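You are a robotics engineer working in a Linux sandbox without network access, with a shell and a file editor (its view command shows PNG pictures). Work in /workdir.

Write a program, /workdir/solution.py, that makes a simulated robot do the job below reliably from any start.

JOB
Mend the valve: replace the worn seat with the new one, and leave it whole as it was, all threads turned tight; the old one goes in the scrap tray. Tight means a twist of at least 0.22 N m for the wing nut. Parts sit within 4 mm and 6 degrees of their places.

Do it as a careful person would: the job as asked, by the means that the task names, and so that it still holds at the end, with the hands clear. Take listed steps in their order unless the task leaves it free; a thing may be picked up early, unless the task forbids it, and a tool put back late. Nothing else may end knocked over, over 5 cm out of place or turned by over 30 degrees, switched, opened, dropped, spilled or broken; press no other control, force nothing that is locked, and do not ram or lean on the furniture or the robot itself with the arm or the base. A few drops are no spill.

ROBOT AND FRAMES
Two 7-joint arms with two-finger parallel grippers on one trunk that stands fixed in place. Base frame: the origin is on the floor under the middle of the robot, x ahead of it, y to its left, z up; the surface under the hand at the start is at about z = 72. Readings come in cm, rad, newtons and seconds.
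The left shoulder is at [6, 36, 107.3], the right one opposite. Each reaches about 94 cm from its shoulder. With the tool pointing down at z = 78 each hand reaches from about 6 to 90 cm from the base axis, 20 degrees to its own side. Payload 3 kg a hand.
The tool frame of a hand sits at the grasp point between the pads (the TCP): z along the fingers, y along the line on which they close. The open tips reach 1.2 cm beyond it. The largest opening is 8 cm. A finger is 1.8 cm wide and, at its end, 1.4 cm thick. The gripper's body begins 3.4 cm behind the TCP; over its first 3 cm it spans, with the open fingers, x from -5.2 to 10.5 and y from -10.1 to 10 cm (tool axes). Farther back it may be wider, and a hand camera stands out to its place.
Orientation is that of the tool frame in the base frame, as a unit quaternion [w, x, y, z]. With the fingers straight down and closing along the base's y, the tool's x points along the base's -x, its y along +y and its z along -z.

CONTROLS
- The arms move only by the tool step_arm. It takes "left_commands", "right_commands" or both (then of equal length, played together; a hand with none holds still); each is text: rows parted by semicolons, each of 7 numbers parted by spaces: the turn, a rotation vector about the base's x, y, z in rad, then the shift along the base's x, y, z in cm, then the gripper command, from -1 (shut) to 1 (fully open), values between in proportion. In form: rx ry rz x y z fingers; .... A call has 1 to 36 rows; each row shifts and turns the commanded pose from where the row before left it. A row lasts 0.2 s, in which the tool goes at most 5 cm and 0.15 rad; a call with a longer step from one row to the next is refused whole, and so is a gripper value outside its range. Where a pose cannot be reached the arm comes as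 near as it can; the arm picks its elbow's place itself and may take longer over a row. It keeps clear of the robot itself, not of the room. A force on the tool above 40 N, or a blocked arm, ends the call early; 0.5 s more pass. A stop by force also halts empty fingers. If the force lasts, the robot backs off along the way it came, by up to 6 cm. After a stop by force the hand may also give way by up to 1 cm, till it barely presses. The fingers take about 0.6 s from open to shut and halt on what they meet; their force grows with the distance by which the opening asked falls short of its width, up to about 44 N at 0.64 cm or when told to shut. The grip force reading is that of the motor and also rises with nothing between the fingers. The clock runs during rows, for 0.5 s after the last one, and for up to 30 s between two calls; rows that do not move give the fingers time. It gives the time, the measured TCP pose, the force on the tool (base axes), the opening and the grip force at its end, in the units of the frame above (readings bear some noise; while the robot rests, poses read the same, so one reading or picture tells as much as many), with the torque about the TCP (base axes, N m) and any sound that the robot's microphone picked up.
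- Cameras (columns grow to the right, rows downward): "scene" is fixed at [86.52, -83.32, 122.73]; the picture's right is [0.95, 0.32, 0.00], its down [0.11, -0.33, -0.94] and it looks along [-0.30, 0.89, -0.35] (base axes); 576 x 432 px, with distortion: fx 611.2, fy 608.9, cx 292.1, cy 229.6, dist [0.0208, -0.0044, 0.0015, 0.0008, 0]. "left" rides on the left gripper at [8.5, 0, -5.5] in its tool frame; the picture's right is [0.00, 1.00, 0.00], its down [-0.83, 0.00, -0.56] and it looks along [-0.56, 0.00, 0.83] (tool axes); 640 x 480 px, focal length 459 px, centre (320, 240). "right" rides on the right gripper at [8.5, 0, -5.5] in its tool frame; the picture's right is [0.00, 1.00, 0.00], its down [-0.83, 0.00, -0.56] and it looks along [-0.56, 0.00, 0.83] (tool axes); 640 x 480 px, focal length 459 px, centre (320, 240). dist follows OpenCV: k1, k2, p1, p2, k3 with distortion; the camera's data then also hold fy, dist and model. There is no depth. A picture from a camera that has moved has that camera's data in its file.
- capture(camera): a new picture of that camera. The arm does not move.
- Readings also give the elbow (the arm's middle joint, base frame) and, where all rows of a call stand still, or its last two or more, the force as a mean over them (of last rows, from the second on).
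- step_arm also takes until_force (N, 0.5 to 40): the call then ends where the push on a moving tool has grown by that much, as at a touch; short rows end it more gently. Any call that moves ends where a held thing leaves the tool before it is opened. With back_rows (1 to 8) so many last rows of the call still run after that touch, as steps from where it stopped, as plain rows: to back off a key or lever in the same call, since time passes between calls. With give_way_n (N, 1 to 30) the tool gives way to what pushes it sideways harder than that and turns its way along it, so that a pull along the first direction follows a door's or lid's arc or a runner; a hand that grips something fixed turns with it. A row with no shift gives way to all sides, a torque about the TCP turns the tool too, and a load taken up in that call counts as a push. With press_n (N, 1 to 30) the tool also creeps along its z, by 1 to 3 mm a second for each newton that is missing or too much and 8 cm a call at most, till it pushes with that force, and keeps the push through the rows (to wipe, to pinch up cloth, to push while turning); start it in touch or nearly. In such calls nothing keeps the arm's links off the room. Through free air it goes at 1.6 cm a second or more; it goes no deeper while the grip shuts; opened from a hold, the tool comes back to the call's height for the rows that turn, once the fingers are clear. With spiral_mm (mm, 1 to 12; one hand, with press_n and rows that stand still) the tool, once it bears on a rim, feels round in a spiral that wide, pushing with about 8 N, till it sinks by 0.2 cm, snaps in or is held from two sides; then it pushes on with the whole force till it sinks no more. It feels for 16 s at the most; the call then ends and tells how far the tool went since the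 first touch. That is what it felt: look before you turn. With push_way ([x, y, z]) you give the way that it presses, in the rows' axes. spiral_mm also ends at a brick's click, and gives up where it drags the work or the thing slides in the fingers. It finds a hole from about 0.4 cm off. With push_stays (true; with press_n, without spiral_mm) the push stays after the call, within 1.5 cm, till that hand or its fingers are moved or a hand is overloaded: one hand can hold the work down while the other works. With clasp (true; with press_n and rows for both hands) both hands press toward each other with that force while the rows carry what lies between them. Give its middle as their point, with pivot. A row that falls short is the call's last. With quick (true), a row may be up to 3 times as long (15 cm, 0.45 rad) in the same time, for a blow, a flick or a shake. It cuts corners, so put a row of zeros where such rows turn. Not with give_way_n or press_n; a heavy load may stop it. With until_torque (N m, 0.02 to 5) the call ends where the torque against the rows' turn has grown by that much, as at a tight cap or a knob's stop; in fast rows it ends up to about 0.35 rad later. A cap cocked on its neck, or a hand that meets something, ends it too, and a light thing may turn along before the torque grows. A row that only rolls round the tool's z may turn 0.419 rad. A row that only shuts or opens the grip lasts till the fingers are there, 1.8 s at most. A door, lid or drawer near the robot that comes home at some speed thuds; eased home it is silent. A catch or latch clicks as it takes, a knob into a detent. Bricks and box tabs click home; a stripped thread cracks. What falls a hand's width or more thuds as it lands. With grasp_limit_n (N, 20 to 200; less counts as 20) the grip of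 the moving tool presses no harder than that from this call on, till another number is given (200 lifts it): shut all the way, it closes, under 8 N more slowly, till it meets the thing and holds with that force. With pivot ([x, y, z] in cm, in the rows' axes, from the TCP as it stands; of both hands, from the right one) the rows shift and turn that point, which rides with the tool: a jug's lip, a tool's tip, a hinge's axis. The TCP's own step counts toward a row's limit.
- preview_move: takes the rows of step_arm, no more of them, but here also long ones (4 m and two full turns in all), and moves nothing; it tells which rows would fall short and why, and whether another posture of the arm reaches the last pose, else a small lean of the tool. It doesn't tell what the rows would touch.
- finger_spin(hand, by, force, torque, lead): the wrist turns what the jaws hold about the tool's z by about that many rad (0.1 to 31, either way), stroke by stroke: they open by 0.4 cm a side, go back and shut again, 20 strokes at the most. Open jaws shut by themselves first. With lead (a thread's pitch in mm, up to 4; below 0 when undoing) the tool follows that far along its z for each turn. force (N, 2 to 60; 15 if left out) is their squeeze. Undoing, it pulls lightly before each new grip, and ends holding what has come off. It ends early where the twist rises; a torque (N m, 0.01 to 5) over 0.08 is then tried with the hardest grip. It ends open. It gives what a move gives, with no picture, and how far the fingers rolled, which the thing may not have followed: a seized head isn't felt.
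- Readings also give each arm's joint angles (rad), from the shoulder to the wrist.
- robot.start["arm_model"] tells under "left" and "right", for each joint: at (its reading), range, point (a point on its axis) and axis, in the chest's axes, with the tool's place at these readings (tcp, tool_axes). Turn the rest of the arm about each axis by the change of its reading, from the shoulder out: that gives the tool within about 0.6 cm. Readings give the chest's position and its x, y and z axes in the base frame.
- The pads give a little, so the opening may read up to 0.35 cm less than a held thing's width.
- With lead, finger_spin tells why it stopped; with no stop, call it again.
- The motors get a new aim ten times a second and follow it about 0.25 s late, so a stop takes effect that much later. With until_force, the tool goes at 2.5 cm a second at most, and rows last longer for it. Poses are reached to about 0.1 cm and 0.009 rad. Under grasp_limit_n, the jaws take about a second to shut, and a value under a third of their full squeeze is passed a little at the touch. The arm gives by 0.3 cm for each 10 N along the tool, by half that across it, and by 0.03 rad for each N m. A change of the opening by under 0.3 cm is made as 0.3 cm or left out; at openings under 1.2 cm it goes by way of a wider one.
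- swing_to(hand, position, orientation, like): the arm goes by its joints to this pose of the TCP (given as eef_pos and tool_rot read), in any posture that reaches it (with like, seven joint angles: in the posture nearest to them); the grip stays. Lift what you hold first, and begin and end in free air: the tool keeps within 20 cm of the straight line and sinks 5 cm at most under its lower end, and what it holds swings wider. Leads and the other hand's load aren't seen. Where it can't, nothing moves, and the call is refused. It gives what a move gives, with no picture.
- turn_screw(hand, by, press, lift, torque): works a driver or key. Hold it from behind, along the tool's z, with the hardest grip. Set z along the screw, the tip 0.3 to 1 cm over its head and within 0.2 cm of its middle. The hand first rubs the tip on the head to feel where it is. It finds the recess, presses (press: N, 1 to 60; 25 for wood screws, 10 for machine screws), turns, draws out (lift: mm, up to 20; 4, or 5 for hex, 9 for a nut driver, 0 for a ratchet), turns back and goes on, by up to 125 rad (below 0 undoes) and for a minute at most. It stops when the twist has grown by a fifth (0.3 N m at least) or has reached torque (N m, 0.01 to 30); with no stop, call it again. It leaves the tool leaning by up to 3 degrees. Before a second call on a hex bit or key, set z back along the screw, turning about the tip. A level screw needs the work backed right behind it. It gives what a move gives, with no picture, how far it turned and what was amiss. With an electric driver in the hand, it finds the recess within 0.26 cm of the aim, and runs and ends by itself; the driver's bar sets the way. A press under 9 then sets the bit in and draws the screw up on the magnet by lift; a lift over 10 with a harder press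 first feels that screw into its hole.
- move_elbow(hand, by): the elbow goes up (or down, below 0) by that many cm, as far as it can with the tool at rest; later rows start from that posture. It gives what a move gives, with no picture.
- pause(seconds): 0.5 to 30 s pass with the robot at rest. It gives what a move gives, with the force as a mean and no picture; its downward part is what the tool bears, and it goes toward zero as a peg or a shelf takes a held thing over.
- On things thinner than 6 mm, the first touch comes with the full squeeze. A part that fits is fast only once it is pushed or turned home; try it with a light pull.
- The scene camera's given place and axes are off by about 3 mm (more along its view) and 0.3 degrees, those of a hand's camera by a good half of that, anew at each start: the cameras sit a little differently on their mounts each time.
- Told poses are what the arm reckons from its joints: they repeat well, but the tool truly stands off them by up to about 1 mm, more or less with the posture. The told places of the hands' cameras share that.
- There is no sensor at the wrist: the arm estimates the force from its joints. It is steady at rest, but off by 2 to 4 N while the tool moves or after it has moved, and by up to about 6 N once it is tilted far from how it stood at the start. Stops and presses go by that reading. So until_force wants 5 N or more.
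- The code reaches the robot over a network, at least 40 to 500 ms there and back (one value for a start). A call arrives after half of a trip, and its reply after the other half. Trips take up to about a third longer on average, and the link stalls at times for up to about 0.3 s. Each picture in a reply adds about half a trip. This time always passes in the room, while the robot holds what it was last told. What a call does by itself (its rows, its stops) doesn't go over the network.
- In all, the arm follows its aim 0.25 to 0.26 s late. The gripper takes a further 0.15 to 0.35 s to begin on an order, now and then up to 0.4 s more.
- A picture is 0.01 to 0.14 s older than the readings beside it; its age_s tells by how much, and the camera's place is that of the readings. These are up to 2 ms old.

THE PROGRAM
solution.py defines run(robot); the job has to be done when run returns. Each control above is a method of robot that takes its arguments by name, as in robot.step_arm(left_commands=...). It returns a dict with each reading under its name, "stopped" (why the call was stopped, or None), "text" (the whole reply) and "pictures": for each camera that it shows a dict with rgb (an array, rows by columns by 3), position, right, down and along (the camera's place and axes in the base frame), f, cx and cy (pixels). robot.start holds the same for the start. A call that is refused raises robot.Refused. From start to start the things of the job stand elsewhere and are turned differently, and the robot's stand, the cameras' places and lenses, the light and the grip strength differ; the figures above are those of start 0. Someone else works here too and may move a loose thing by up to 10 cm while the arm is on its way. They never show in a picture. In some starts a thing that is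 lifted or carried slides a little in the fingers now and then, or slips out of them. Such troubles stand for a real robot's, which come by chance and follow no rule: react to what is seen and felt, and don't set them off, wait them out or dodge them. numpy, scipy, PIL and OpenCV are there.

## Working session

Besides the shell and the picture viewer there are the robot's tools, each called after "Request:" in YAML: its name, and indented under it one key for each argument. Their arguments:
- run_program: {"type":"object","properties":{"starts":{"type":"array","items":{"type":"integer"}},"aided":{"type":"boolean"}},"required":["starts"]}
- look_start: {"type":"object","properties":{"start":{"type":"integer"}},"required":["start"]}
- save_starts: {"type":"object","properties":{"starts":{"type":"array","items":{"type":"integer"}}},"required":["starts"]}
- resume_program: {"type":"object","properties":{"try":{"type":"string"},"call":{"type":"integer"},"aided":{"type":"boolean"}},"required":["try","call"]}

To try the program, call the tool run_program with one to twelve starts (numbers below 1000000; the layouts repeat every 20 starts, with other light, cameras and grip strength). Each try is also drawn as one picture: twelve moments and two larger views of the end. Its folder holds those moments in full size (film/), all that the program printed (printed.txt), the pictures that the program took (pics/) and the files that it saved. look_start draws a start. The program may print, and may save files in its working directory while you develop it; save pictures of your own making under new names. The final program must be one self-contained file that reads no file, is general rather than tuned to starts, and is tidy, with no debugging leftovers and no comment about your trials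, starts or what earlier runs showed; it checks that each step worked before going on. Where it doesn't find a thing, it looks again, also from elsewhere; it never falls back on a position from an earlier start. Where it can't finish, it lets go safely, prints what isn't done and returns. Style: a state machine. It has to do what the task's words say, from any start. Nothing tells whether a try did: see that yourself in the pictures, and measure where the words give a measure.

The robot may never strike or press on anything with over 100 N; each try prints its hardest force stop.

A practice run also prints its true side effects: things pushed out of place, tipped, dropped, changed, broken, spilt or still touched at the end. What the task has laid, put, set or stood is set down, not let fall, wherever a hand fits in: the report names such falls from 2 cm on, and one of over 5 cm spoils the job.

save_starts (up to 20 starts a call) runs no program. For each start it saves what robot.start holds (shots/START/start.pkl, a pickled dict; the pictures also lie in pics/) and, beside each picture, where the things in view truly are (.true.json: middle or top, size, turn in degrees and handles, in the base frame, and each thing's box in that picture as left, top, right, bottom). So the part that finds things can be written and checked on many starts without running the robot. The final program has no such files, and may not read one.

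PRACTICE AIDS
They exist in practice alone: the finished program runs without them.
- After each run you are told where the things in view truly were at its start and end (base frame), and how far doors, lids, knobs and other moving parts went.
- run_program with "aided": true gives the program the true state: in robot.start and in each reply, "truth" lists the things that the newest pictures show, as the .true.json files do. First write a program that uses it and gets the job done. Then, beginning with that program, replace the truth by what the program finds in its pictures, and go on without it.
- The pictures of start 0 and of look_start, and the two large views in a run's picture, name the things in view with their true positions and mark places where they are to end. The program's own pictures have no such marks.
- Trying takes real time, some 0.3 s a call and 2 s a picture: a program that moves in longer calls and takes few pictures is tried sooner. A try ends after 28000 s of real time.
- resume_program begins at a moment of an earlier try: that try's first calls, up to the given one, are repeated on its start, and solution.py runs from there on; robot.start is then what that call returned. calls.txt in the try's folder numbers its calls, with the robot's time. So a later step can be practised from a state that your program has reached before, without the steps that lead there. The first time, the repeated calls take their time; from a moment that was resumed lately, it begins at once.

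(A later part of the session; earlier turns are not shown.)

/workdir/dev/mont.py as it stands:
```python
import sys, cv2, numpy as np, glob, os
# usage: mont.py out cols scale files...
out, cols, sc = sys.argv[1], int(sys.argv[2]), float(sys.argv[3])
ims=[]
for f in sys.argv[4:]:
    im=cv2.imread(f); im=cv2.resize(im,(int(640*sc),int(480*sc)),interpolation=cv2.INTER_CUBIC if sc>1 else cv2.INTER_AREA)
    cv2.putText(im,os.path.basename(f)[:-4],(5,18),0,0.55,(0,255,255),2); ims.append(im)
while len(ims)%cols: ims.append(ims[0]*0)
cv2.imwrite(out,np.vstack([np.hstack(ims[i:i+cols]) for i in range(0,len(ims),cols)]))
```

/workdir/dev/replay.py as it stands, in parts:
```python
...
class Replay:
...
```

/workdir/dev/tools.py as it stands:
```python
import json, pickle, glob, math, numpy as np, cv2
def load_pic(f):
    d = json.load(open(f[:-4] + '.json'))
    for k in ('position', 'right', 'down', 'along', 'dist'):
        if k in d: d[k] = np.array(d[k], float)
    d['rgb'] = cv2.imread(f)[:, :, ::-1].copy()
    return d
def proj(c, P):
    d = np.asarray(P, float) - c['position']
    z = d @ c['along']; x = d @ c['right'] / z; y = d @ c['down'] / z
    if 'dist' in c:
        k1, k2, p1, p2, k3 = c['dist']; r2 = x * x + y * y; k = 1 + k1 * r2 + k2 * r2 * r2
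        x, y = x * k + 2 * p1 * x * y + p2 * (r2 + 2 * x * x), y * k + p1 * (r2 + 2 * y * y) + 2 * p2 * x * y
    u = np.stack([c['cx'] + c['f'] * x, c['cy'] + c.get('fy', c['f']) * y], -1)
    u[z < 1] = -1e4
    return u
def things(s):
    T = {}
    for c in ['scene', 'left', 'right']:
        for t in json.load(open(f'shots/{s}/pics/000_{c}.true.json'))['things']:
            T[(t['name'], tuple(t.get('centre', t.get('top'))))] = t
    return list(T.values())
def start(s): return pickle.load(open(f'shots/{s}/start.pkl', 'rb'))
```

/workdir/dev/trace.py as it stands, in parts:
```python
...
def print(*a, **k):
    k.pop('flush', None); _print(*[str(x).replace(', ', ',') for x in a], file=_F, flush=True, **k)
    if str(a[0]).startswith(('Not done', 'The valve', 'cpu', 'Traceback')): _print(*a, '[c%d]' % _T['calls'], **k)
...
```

```bash
cd /workdir && cat dev/trace.py && cat dev/res.py dev/ed.py dev/slips.sh && nproc
```

```text
# ===== development tracing (not part of the final program)
import time, traceback, pickle, os
_F = open('trace.txt', 'w')
_print = print
def print(*a, **k):
    k.pop('flush', None); _print(*[str(x).replace(', ', ',') for x in a], file=_F, flush=True, **k)
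    if str(a[0]).startswith(('Not done', 'The valve', 'cpu', 'Traceback')): _print(*a, '[c%d]' % _T['calls'], **k)
_T = dict(n=0, clock=0.0, calls=0, log=[], truth=None, job=None)
def _r(v, d=2): return np.round(np.asarray(v, float), d).tolist()
def _save(shot, bodies, tag, others=()):
    _T['n'] += 1
    px = np.vstack([shot.outline(s, p, others)[1] for s, p in bodies] + [np.zeros((0, 2))])
    im = np.ascontiguousarray(shot.image.astype(np.uint8)[:, :, ::-1])
    for p in px: cv2.circle(im, tuple((p * 16).astype(int)), 14, (0, 255, 0), -1, cv2.LINE_AA, 4)
    cv2.putText(im, tag, (4, 40), 0, 0.6, (0, 0, 0), 3); cv2.putText(im, tag, (4, 40), 0, 0.6, (0, 255, 255), 1)
    cv2.imwrite('ov%03d_c%d.jpg' % (_T['n'], _T['calls']), im)
class _Proxy:
    def __init__(s, robot): s._r = robot; s.start = robot.start; s.Refused = robot.Refused
    def __getattr__(s, name):
        f = getattr(s._r, name)
        def call(**kw):
            _T['calls'] += 1
            r = f(**kw)
            _T['clock'] = r.get('clock', _T['clock'])
            if r.get('truth'): _T['truth'] = r['truth']
            _T['log'].append((name, kw, {k: v for k, v in r.items() if k != 'pictures'}))
            extra = [l for l in r['text'].split('\n') if not l.startswith(('stops so far', 'left_', 'right_', 'chest', 'clock', 'right joints', 'left joints')) and 'changed by as much' not in l]
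            if extra and name != 'capture': print('      !', _T['calls'], extra)
            return r
        return call
_play = Hand.play
def _tplay(s, path, openings=None, **u):
    try:
        st = _play(s, path, openings, **u)
    finally:
        print('      c%d t%.0f %s n%d %s p%s err%s roll%.2f w%.2f F%s M%.2f' % (_T['calls'], _T['clock'], s.side[0], len(path), ''.join('%s%g' % (k[6], v) for k, v in u.items()), _r(s.pose.p), _r(s.pose.p - s.aim.p), s.roll(s.pose), s.width, [int(round(x)) for x in [l[2] for l in _T['log'] if s.side + '_ft_force' in l[2]][-1][s.side + '_ft_force']], s.twist), end='')
        ja = [l[2] for l in _T['log'] if s.side + '_joint angles' in l[2]][-1][s.side + '_joint angles']
        if s.pose.R[2, 2] > -0.9: print(' pitch%.2f joints%s j7roll%.2f' % (math.asin(-s.pose.R[2, 0]), _r(ja, 1), ja[6] - s.roll_middle), end='')
        print(' STOP' if _T['log'] and _T['log'][-1][2].get('stopped') else '')
    return st
Hand.play = _tplay
def _tp(p): return '%s yaw%.0f tilt%.1f' % (_r(p.p), math.degrees(p.yaw), math.degrees(p.tilt)) if p else None
def _truth(name):
    key = {'worn seat': 'worn', 'new seat': 'new seat', 'cover': 'cover', 'stem guide': 'guide', 'scrap tray': 'scrap tray'}.get(name, 'nut' if 'nut' in name else name)
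    return [(t['centre'], t['yaw'], t['tilt']) for t in _T['truth'] or [] if key in t['name'] and 'centre' in t] or ''
_sight = Job.sight
def _tsight(s, thing, shot, *a, **k):
    f = _sight(s, thing, shot, *a, **k)
    print('    sight c%d %s %.2f %s d%s' % (_T['calls'], thing.name, f.score, _tp(f.pose), _r(f.pose.p - thing.pose.p) if thing.pose else ''), _truth(thing.name))
    _save(shot, [(thing.shape, f.pose)], 'sight %s %.2f' % (thing.name, f.score), s.bench.bodies(thing)); return f
Job.sight = _tsight
_hold = Job.check_hold
def _thold(s, shot):
    h = s.hand.hold; r = _hold(s, shot); n = s.hand.hold; f = judge([shot], s.part.shape, s.part.pose, s.bench.bodies(s.part))
    print('    hold c%d %s %.2f %s d%s rot%s' % (_T['calls'], s.part.name, f.score, _r(n.p), _r(n.p - h.p), _r(np.degrees(rotvec(n.R @ h.R.T)), 1)), _truth(s.part.name))
    _save(shot, [(s.part.shape, s.part.pose)], 'hold %s %.2f' % (s.part.name, f.score)); return r
Job.check_hold = _thold
_search = search
def search(shots, shape, *a, **k):
    seen = []
    def it():
        for x in shots: seen.append(x); yield x
    f = _search(it(), shape, *a, **k)
    print('    search c%d %d shots %.2f %s' % (_T['calls'], len(seen), f.score, _tp(f.pose)))
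    if f.pose and seen: _save(seen[-1], [(shape, f.pose)], 'search %.2f' % f.score)
    return f
_cal = Job.calibrate
def _tcal(s, *a):
    r = _cal(s, *a); c = s.hands[0].calibration
    print('    calibrate %.2f %s cal %s %s' % (r, _tp(s.bench.valve.pose), _r(c.p), _r(rotvec(c.R), 4))); return r
Job.calibrate = _tcal
_cl = Bench.clutter
def _tcl(s, *a):
    r = _cl(s, *a); print('    clutter', r.sum()); return r
Bench.clutter = _tcl
_bare = Bench.map_bare
def _tbare(s, shots):
    _bare(s, shots); print('    leaflet', _tp(s.leaflet.pose))
    ims = [sample(x.image, x.project(s.cells))[:, :, ::-1] for x in shots] + [np.dstack([s.bare * 255] * 3)] * 2
    cv2.imwrite('bare.jpg', cv2.resize(np.hstack(ims[:5]).astype(np.uint8), None, fx=2, fy=2))
Bench.map_bare = _tbare
def _trun(s):
    state = s.find_valve
    while state:
        print('== c%d t%.0f %s %s %s' % (_T['calls'], _T['clock'], state.__name__, s.part.name if s.part else '', s.goal or ''), flush=True)
        if state.__name__ == 'choose':
            r = s.robot; s.robot = None
            for h in s.hands: h.robot = None
            keep = getattr(s, 'close_shots', None); s.close_shots = None
            try: _T.setdefault('states', {})[_T['calls']] = _dump(s)
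            finally:
                s.robot = r; s.close_shots = keep
                for h in s.hands: h.robot = r
        if state.__name__ in STOP_AT or STOP_IF and STOP_IF(s, state): return
        try: state = state()
        except (Trouble, s.robot.Refused) as trouble: state = s.take_stock(trouble)
def _dump(s):
    P = lambda p: (p.p.tolist(), p.R.tolist()) if p else None
    b = s.bench
    return dict(things={t.name: dict(pose=P(t.pose), **{k: getattr(t, k) for k in ('place', 'travel', 'twist', 'stage') if hasattr(t, k)}) for t in [b.valve, b.tray, b.leaflet] + b.parts},
                hands=[(h.side, P(h.calibration), P(h.aim), h.opening) for h in s.hands], hand=s.hand.side, felt=s.felt_height, bare=np.packbits(b.bare).tolist(), cells=b.cells[[0, 0, -1], [0, -1, 0]].tolist())
STOP_AT, STOP_IF = (), None
def run(robot):
    t = time.process_time()
    job = _T['job'] = Job(_Proxy(robot))
    try:
        if RESUME: _resume(job)
        _trun(job)
    except Exception: traceback.print_exc(); print(traceback.format_exc())
    print('cpu %.0f s, clock %.0f, calls %d, troubles %d' % (time.process_time() - t, _T['clock'], _T['calls'], sum(job.troubles.values())))
    pickle.dump(dict(log=_T['log'], states=_T.get('states'), start={k: v for k, v in robot.start.items() if k != 'pictures'}), open('log.pkl', 'wb'))
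RESUME = None
def _resume(s):
    P = lambda p: Pose(p[0], np.array(p[1])) if p else None
    b = s.bench; d = RESUME
    for t in [b.valve, b.tray, b.leaflet] + b.parts:
        for k, v in d['things'][t.name].items(): setattr(t, k, P(v) if k == 'pose' else v)
    by = {h.side: h for h in s.hands}; s.hands = [by[x[0]] for x in d['hands']]
    for h, x in zip(s.hands, d['hands']): h.calibration, h.aim, h.opening = P(x[1]), P(x[2]), x[3]
    s.hand = by[d['hand']]; s.felt_height = True
    b.bare = np.unpackbits(np.array(d['bare'], np.uint8))[:CELLS * CELLS].reshape(CELLS, CELLS).astype(bool)
    s.find_valve = s.choose

# ---- made slips
DROPS = None   # dict(p=chance for each first carry, seed=..., parts=names or None, rows=(a, b))
_follow = Hand.follow
def _dfollow(s, path, opening=None):
    if DROPS and s.part and len(path) > 4:
        job = _T['job']; key = (s.part.name, job.goal, s.part in _T.setdefault('out', set()) and job.goal == 'bench')
        rng = _T.setdefault('rng', np.random.default_rng(DROPS['seed'] + int(abs(job.robot.start['right_eef_pos'][0]) * 100 + job.robot.start['pictures']['scene']['f'] * 100)))
        if key[:2] not in _T.setdefault('seen', set()):
            _T['seen'].add(key[:2])
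            if rng.random() < DROPS['p'] and any(n in s.part.name for n in DROPS.get('parts') or ['']) and job.goal in DROPS.get('goals', [job.goal]):
                lo, hi = DROPS.get('rows', (0, 9)); k = int(rng.integers(lo, hi + 1))
                k = min(k, len(path) - 1) if k >= 0 else max(len(path) + k, 0)
                print('Made slip: %s to %s at row %d of %d, foot %s' % (s.part.name, job.goal, k, len(path), _r(job.bench.valve.pose.back((path[k] * s.hold).p), 1)))
                p = (path + [path[-1]] * 3)[:k + 3]
                s.play(p, [0.0] * k + [s.part.width + 0.9] * 3)
                s.play([s.aim] * 3, [0.0] * 3)
    return _follow(s, path, opening)
Hand.follow = _dfollow
_seek = Job.seek
def seek(s):
    t = time.process_time(); r = _seek(s); p = s.part
    print('Found: %s %s %s uvz%s cpu%.0f' % (p.name, p.place if p.pose else 'NOWHERE', _tp(p.pose), _r(s.bench.valve.pose.back(p.pose.p), 1) if p.pose else '', time.process_time() - t), _r(p.shape.middle(p.pose), 1) if p.pose else '', _truth(p.name))
    if p.pose:
        for x in _T['two']: _save(x, [(p.shape, p.pose)], 'seek %s %.2f' % (p.name, judge(_T['two'], p.shape, p.pose, s.bench.bodies(p)).score))
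        print('    seek score %.2f' % judge(_T['two'], p.shape, p.pose, s.bench.bodies(p)).score)
    return r
Job.seek = seek
_two = Job.two_views
def _ttwo(s, *a):
    _T['two'] = _two(s, *a); return _T['two']
Job.two_views = _ttwo
import pickle,sys
d=pickle.load(open('runs/%s/log.pkl'%sys.argv[1],'rb'))['states']
c=max(k for k in d if k<=int(sys.argv[2])); print('resume at',c,file=sys.stderr); print('RESUME=%r'%d[c])
def sub(p,a,b,n=1):
    p='/workdir/src/'+p if not p.startswith(('/','dev')) else p
    s=open(p).read(); assert s.count(a)>=1,(p,a); assert n==0 or s.count(a)==n,(p,a,s.count(a)); s=s.replace(a,b); open(p,'w').write(s)
def between(p,a,b,new):
    """replace from the start of a up to (not including) b"""
    p='/workdir/src/'+p
    s=open(p).read(); i=s.index(a); j=s.index(b,i+1) if b else len(s); open(p,'w').write(s[:i]+new+s[j:])
for d in runs/$1; do echo "--- $d"; grep "Made slip\|Found\|Trouble\|make_room" $d/trace.txt | grep -v "slipped out" | sed 's/\[([^;]*$//; s/ yaw[-0-9]*//; s/\[[0-9.,-]*\] tilt/tilt/; s/ cpu\([0-9]*\) .*/ cpu\1/; s/wing //; s/Made slip:/SLIP/; s/Found:/  F/;s/Trouble:/  T/' | uniq -c | cut -c6-110 | awk '{k=$0; if (c[k]++<2) print}'; done
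2
```

```bash
cd /workdir && awk '/== c84 /,/== c1[3-9][0-9] /' runs/019_start10/trace.txt | cut -c1-170 | head -70
```

```text
== c84 t278 choose second wing nut bench
== c84 t278 locate second wing nut bench
      c85 t284 r n24  p[75.38,-8.82,92.3] err[0.07,-0.06,-0.03] roll-1.14 w3.10 F[0,0,1] M0.12
    sight c86 second wing nut 0.73 [75.3,-8.77,83.83] yaw1 tilt0.0 d[-0.02,-0.0,-0.06] [([66.0,0.5,84.3],-45.0,0),([75.3,-8.8,85.1],1.0,0)]
      c87 t286 r n1  p[75.38,-8.82,92.31] err[0.07,-0.06,-0.02] roll-1.13 w3.10 F[1,-1,0] M0.11
== c87 t286 grasp second wing nut bench
      c88 t290 r n15 f8 p[75.36,-8.75,85.28] err[0.05,0.01,-0.05] roll-1.13 w3.10 F[-1,-1,1] M0.05
      c89 t291 r n2  p[75.36,-8.76,85.29] err[0.05,0.0,-0.04] roll-1.13 w1.70 F[-1,-1,1] M0.05
== c89 t291 unscrew second wing nut bench
      ! 90 ['stopped in row 6 (right hand): the force on the tool passed its limit at 42 N (the readings are from after the stop); the commanded pose is now the measured 
      c90 t294 r n8  p[75.11,-10.57,85.18] err[0.0,0.0,0.0] roll0.47 w0.00 F[4,-6,2] M-0.14 STOP
Trouble: the second wing nut would not turn.
== c90 t294 back_off second wing nut bench
      c91 t296 r n2  p[75.11,-10.58,85.17] err[0.0,-0.01,-0.01] roll0.48 w3.10 F[2,0,2] M-0.10
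      c92 t297 r n5 f15 p[75.05,-10.43,87.21] err[-0.06,0.14,0.03] roll0.46 w3.10 F[1,-1,0] M-0.12
      c93 t299 r n2  p[75.05,-10.39,92.15] err[-0.06,0.18,-0.03] roll0.46 w3.10 F[1,-1,0] M-0.08
== c93 t299 choose second wing nut bench
== c93 t299 locate second wing nut bench
      c94 t300 r n1  p[75.33,-8.69,92.41] err[0.02,0.07,0.04] roll0.45 w3.10 F[1,-2,2] M-0.03
    sight c95 second wing nut 0.58 [75.21,-8.78,83.88] yaw176 tilt0.0 d[-0.1,-0.01,-0.04] [([66.0,0.5,84.3],-45.0,0),([75.3,-8.8,85.1],-3.0,0)]
== c95 t300 choose second wing nut bench
== c95 t300 locate second wing nut bench
      c96 t304 r n12  p[75.28,-8.63,92.38] err[-0.03,0.13,0.01] roll-1.23 w3.10 F[0,1,0] M0.06
    sight c97 second wing nut 0.74 [75.3,-8.78,83.86] yaw176 tilt0.0 d[-0.02,-0.02,-0.06] [([66.0,0.5,84.3],-45.0,0),([75.3,-8.8,85.1],-3.0,0)]
      c98 t305 r n1  p[75.33,-8.77,92.37] err[0.02,-0.01,0.0] roll-1.23 w3.10 F[0,2,0] M0.08
== c98 t305 grasp second wing nut bench
      c99 t309 r n15 f8 p[75.32,-8.72,85.36] err[0.01,0.04,-0.01] roll-1.23 w3.10 F[0,0,1] M0.13
      c100 t311 r n2  p[75.32,-8.77,85.36] err[0.01,-0.01,-0.01] roll-1.23 w1.70 F[1,-2,1] M0.12
== c100 t311 unscrew second wing nut bench
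      ! 101 ['stopped in row 8 (right hand): the held thing left the tool; the commanded pose is now the measured one']
      c101 t314 r n9  p[76.29,-10.49,85.54] err[0.0,0.0,0.0] roll1.38 w0.00 F[1,-3,0] M-0.06 STOP
Trouble: the second wing nut would not turn.
== c101 t314 back_off second wing nut bench
      ! 102 ['stopped in row 1 (right hand): the force on the tool passed its limit at 52 N (the readings are from after the stop); the commanded pose is now the measured
      c102 t315 r n2  p[75.82,-11.14,85.51] err[0.0,0.0,0.0] roll1.40 w1.34 F[-1,-2,3] M0.02 STOP
      c103 t317 r n5 f15 p[75.73,-11.71,86.41] err[0.0,0.0,0.0] roll1.39 w2.94 F[-2,-7,5] M-0.07 STOP
      c104 t318 r n2  p[75.8,-11.33,91.2] err[0.07,0.38,-0.21] roll1.39 w3.07 F[1,1,-1] M-0.10
== c104 t318 choose second wing nut bench
== c104 t318 locate second wing nut bench
      c105 t324 r n23  p[75.33,-8.53,92.32] err[0.02,0.24,-0.1] roll-1.79 w3.07 F[1,0,0] M-0.01
    sight c106 second wing nut 0.71 [75.23,-8.75,83.97] yaw3 tilt0.0 d[-0.08,0.01,0.0] [([66.0,0.5,84.3],-45.0,0),([75.3,-8.8,85.1],3.0,0)]
== c106 t324 choose second wing nut bench
== c106 t324 locate second wing nut bench
      c107 t326 r n5  p[75.33,-8.63,92.39] err[0.02,0.14,-0.03] roll-1.11 w3.07 F[-1,1,-1] M-0.04
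    sight c108 second wing nut 0.73 [75.28,-8.75,83.86] yaw3 tilt0.0 d[-0.03,0.02,-0.1] [([66.0,0.5,84.3],-45.0,0),([75.3,-8.8,85.1],3.0,0)]
      c109 t328 r n1  p[75.32,-8.63,92.38] err[0.01,0.14,-0.04] roll-1.12 w3.07 F[-1,1,-1] M-0.05
== c109 t328 grasp second wing nut bench
      c110 t331 r n15 f8 p[75.33,-8.68,85.37] err[0.02,0.09,-0.05] roll-1.11 w3.07 F[1,0,0] M0.02
      c111 t333 r n2  p[75.31,-8.76,85.37] err[-0.0,0.01,-0.05] roll-1.11 w1.70 F[1,-3,0] M0.02
== c111 t333 unscrew second wing nut bench
      ! 112 ['stopped in row 6 (right hand): the held thing left the tool; the commanded pose is now the measured one']
      c112 t335 r n8  p[75.9,-10.4,85.47] err[0.0,0.0,0.0] roll0.72 w0.00 F[2,-5,0] M-0.12 STOP
Trouble: the second wing nut would not turn.
== c112 t335 back_off second wing nut bench
      c113 t337 r n2  p[75.9,-10.41,85.47] err[0.0,-0.01,0.0] roll0.73 w3.10 F[1,0,1] M-0.16
      c114 t339 r n5 f15 p[75.84,-10.14,87.51] err[-0.06,0.26,0.04] roll0.71 w3.10 F[1,0,0] M-0.12
      c115 t340 r n2  p[75.77,-10.14,92.42] err[-0.13,0.26,-0.05] roll0.72 w3.10 F[0,0,0] M-0.24
== c115 t340 choose second wing nut bench
== c115 t340 locate second wing nut bench
      c116 t346 r n23  p[75.38,-8.58,92.48] err[0.07,0.19,0.03] roll-2.44 w3.10 F[1,-2,-1] M-0.11
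    sight c117 second wing nut 0.57 [75.24,-8.76,83.98] yaw-178 tilt0.0 d[-0.08,0.01,-0.03] [([66.0,0.5,84.3],-45.0,0),([75.3,-8.8,85.1],3.0,0)]
== c117 t346 choose second wing nut bench
== c117 t346 locate second wing nut bench
      c118 t349 r n10  p[75.38,-8.71,92.45] err[0.07,0.06,-0.0] roll-1.12 w3.10 F[1,0,1] M-0.03
    sight c119 second wing nut 0.73 [75.27,-8.78,83.89] yaw-178 tilt0.0 d[-0.04,-0.01,-0.11] [([66.0,0.5,84.3],-45.0,0),([75.3,-8.8,85.1],3.0,0)]
      c120 t351 r n1  p[75.31,-8.79,92.47] err[-0.0,-0.02,0.02] roll-1.13 w3.10 F[0,0,1] M0.01
== c120 t351 grasp second wing nut bench
      c121 t354 r n15 f8 p[75.29,-8.74,85.4] err[-0.02,0.03,-0.05] roll-1.13 w3.10 F[1,0,2] M0.08
      c122 t356 r n2  p[75.35,-8.77,85.43] err[0.04,-0.0,-0.02] roll-1.13 w1.70 F[2,-3,2] M0.02
== c122 t356 unscrew second wing nut bench
```

```bash
cd /workdir && bash dev/slips.sh '019_start9'; bash dev/slips.sh '019_start18'; bash dev/slips.sh '019_start19'; cat dev/replay.py; ls runs/019_start9 | tail -22 | tr '\n' ' '
```

```text
--- runs/019_start9
 1 SLIP cover to bench at row 6 of 36,foot [3.1,-0.1,14.3]
 1   F cover askew tilt11.6 uvz[5.2,20.0,0.5] cpu54
 1 == c145 t372 make_room cover bench
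 1   T no hand can get at the cover.
 1   F cover askew tilt18.1 uvz[6.2,19.9,-0.7] cpu37
 1 == c152 t381 make_room cover bench
 1   T no hand can get at the cover.
 1   F cover askew tilt19.8 uvz[8.5,19.9,-0.0] cpu32
 1 == c157 t417 make_room cover bench
 1   F cover askew tilt0.1 uvz[5.7,20.1,-0.4] cpu3
 1 == c162 t453 make_room cover bench
 1   F cover askew tilt0.2 uvz[5.8,20.0,-0.4] cpu17
 1 == c167 t462 make_room cover bench
 1   F cover askew tilt0.4 uvz[5.8,20.0,-0.4] cpu17
 1 == c172 t485 make_room cover bench
 1   F cover askew tilt1.4 uvz[5.5,20.1,-0.4] cpu2
 1 == c177 t508 make_room cover bench
--- runs/019_start18
 1 SLIP stem guide to bench at row 7 of 11,foot [8.0,-13.0,13.0]
 1   F stem guide bench tilt0.0 uvz[8.3,-14.0,-0.0] cpu1
 1 SLIP poppet to bench at row 3 of 7,foot [-2.3,-11.7,7.4]
 1   F poppet askew tilt95.2 uvz[-3.0,-9.7,1.8] cpu14
 1 == c176 t395 make_room poppet bench
 1 == c190 t420 make_room poppet bench
 1 == c204 t445 make_room poppet bench
 1 == c218 t470 make_room poppet bench
 1 == c232 t493 make_room poppet bench
 1   T no hand can get at the poppet.
 1   F poppet askew tilt96.4 uvz[-2.9,-9.6,1.8] cpu11
 1 == c239 t503 make_room poppet bench
 1   T no hand can get at the poppet.
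 1   F poppet askew tilt96.1 uvz[-2.9,-9.7,1.8] cpu11
 1 == c246 t522 make_room poppet bench
 1   F poppet askew tilt95.9 uvz[-2.9,-9.7,1.8] cpu11
 1 == c253 t542 make_room poppet bench
 1   F poppet askew tilt96.0 uvz[-2.9,-9.6,1.8] cpu11
 1 == c260 t562 make_room poppet bench
 1   F poppet askew tilt96.3 uvz[-2.9,-9.6,1.8] cpu10
 1 == c267 t581 make_room poppet bench
 1   F poppet askew tilt95.9 uvz[-2.9,-9.6,1.7] cpu10
 1 == c274 t599 make_room poppet bench
--- runs/019_start19
 1 SLIP poppet to valve at row 3 of 12,foot [-10.0,9.5,12.3]
 1   F poppet askew tilt102.8 uvz[-22.0,8.9,1.9] cpu27
 1   T the fingers met something over the poppet.
 1   F poppet askew tilt102.8 uvz[-22.3,9.0,1.9] cpu18
 1   T the fingers met something over the poppet.
 1   F poppet askew tilt102.0 uvz[-22.2,9.1,1.9] cpu18
 1   T the poppet does not show where it was put.
 1   F poppet askew tilt95.8 uvz[-12.2,5.3,1.8] cpu14
 1 == c293 t638 make_room poppet bench
 1   T no hand can get at the poppet.
 1   F poppet askew tilt96.2 uvz[-12.2,5.4,1.8] cpu12
 1 == c300 t646 make_room poppet bench
 1   T no hand can get at the poppet.
 1   F poppet askew tilt95.5 uvz[-12.2,5.3,1.9] cpu16
 1 == c311 t684 make_room poppet bench
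 1   F poppet askew tilt95.8 uvz[-12.2,5.4,1.8] cpu12
 1 == c318 t693 make_room poppet bench
 1   F poppet askew tilt96.2 uvz[-12.2,5.4,1.8] cpu15
 1 == c329 t730 make_room poppet bench
 1   F poppet askew tilt95.9 uvz[-12.2,5.4,1.8] cpu12
 1 == c336 t738 make_room poppet bench
 1   F poppet askew tilt95.8 uvz[-12.2,5.4,1.8] cpu12
 1 == c341 t755 make_room poppet bench
"""offline replay of a try's replies"""
import sys, glob, pickle, os; sys.path.insert(0,'dev')
from tools import *
exec(''.join(open(f).read() for f in sorted(glob.glob('src/*.py'))))
class Replay:
    class Refused(Exception): pass
    def __init__(s, run):
        s.d='runs/%s/'%run; L=pickle.load(open(s.d+'log.pkl','rb')); s.log=L['log']; s.states=L['states']; s.n=0
        s.start=dict(L['start']); s.start['pictures']={c:load_pic(s.d+'pics/000_%s.png'%c) for c in ('scene','left','right')}
        files=[f for f in sorted(glob.glob(s.d+'pics/*.png')) if '/000_' not in f]
        caps=[i for i,l in enumerate(s.log) if l[0]=='capture']
        s.pic=dict(zip(caps,files))
    def __getattr__(s,name):
        def call(**kw):
            n,k,r=s.log[s.n]; assert n==name,(s.n,n,name); r=dict(r)
            if n=='capture': r['pictures']={k['camera']:load_pic(s.pic[s.n])}
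            s.n+=1; return r
        return call
def state_job(R, call):
    """job as at the last choose before the call"""
    j=Job(R); d=R.states[max(k for k in R.states if k<=call)]; b=j.bench
    P=lambda p: Pose(p[0],np.array(p[1])) if p else None
    for t in [b.valve,b.tray,b.leaflet]+b.parts:
        for k,v in d['things'][t.name].items(): setattr(t,k,P(v) if k=='pose' else v)
    by={h.side:h for h in j.hands}; j.hands=[by[x[0]] for x in d['hands']]
    for h,x in zip(j.hands,d['hands']): h.calibration,h.aim,h.opening=P(x[1]),P(x[2]),x[3]
    j.hand=by[d['hand']]; b.bare=np.unpackbits(np.array(d['bare'],np.uint8))[:CELLS*CELLS].reshape(CELLS,CELLS).astype(bool)
    return j
def shot_at(R, j, call):
    """the picture of that call (1-based)"""
    R.n=call-1; h=[h for h in j.hands if h.side==R.log[R.n][1]['camera']][0]; h._read([l[2] for l in R.log[:R.n] if h.side+'_eef_pos' in l[2]][-1]); return h.look()
def overlay(shot, bodies, out):
    im=np.ascontiguousarray(shot.image.astype(np.uint8)[:,:,::-1])
    for s,p in bodies:
        for q in shot.outline(s,p)[1]: cv2.circle(im,tuple((q*16).astype(int)),14,(0,255,0),-1,cv2.LINE_AA,4)
    if out: cv2.imwrite(out,im)
    return im
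ov026_c152.jpg ov027_c152.jpg ov028_c152.jpg ov029_c157.jpg ov030_c157.jpg ov031_c157.jpg ov032_c162.jpg ov033_c162.jpg ov034_c162.jpg ov035_c167.jpg ov036_c167.jpg ov037_c167.jpg ov038_c172.jpg ov039_c172.jpg ov040_c172.jpg ov041_c177.jpg ov042_c177.jpg ov043_c177.jpg pics printed.txt solution.py trace.txt 
```

```bash
cd /workdir && ls runs/019_start9/ov*c14*.jpg runs/019_start18/ov*c17*.jpg runs/019_start19/ov*c29*.jpg; grep -m1 Found runs/019_start9/trace.txt; grep -m1 "Found: poppet" runs/019_start18/trace.txt; grep  "Found: poppet" runs/019_start19/trace.txt | sed -n 4p
```

```text
runs/019_start18/ov007_c17.jpg
runs/019_start18/ov025_c170.jpg
runs/019_start18/ov026_c172.jpg
runs/019_start18/ov027_c172.jpg
runs/019_start18/ov028_c176.jpg
runs/019_start18/ov029_c176.jpg
runs/019_start18/ov030_c178.jpg
runs/019_start19/ov069_c293.jpg
runs/019_start19/ov070_c293.jpg
runs/019_start9/ov023_c141.jpg
runs/019_start9/ov024_c145.jpg
runs/019_start9/ov025_c145.jpg
Found: cover askew [68.09,61.99,72.54] yaw-4 tilt11.6 uvz[5.2,20.0,0.5] cpu54 [67.9,61.5,75.1] [([69.2,34.5,78.7],-88.0,57)]
Found: poppet askew [61.67,-8.89,73.85] yaw157 tilt95.2 uvz[-3.0,-9.7,1.8] cpu14 [62.9,-5.9,73.6] [([63.0,-6.0,73.5],-22.0,96)]
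Found: poppet askew [65.85,1.25,73.87] yaw31 tilt95.8 uvz[-12.2,5.3,1.8] cpu14 [67.5,-1.5,73.5] [([67.4,-1.5,73.5],23.0,96)]
```

```bash
cd /workdir && python3 - <<'E'
import sys; sys.path.insert(0,'dev')
exec(open('dev/replay.py').read())
R=Replay('019_start9'); print([ (i+1,f[-16:]) for i,f in R.pic.items() if 105<i<146])
import shutil
caps=[f for i,f in R.pic.items() if 108<i<146]
print(len(caps))
E
awk '/Made slip/,/Found/' runs/019_start9/trace.txt | cut -c1-150 | grep -v "^      c" | head -40
```

```text
[(109, 'ics/138_left.png'), (111, 'ics/140_left.png'), (123, 'ics/153_left.png'), (125, 'ics/155_left.png'), (127, 'ics/158_left.png'), (129, 'ics/160_left.png'), (131, 'ics/162_left.png'), (133, 'ics/165_left.png'), (135, 'ics/167_left.png'), (137, 'ics/169_left.png'), (139, 'ics/171_left.png'), (141, 'ics/173_left.png'), (143, 'ics/176_left.png'), (145, 'ics/178_left.png')]
13
Made slip: cover to bench at row 6 of 36,foot [3.1,-0.1,14.3]
Trouble: the cover slipped out of the fingers.
== c119 t286 draw_back cover bench
== c121 t290 choose cover bench
== c121 t290 seek cover bench
    search c125 2 shots 0.25 [70.71,34.03,72.03] yaw83 tilt0.0
    search c127 1 shots 0.27 [69.43,28.36,72.03] yaw87 tilt0.0
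    search c129 1 shots 0.24 [59.07,30.44,72.03] yaw109 tilt0.0
    search c131 1 shots 0.38 [99.46,45.96,72.03] yaw90 tilt0.0
    search c133 1 shots 0.42 [73.26,61.63,72.03] yaw177 tilt0.0
    search c135 1 shots 0.43 [68.18,61.86,72.03] yaw177 tilt0.0
    search c137 1 shots 0.16 [53.21,62.32,72.03] yaw-0 tilt0.0
    search c139 1 shots 0.24 [72.01,35.39,72.03] yaw82 tilt0.0
    search c141 1 shots 0.36 [68.22,35.19,72.03] yaw94 tilt0.0
Found: cover askew [68.09,61.99,72.54] yaw-4 tilt11.6 uvz[5.2,20.0,0.5] cpu54 [67.9,61.5,75.1] [([69.2,34.5,78.7],-88.0,57)]
```

```bash
cd /workdir && python3 dev/mont.py tmp/m.jpg 2 0.8 runs/019_start9/pics/153_left.png runs/019_start9/pics/155_left.png runs/019_start9/ov024_c145.jpg runs/019_start18/ov028_c176.jpg
```

```text
(no output)
```

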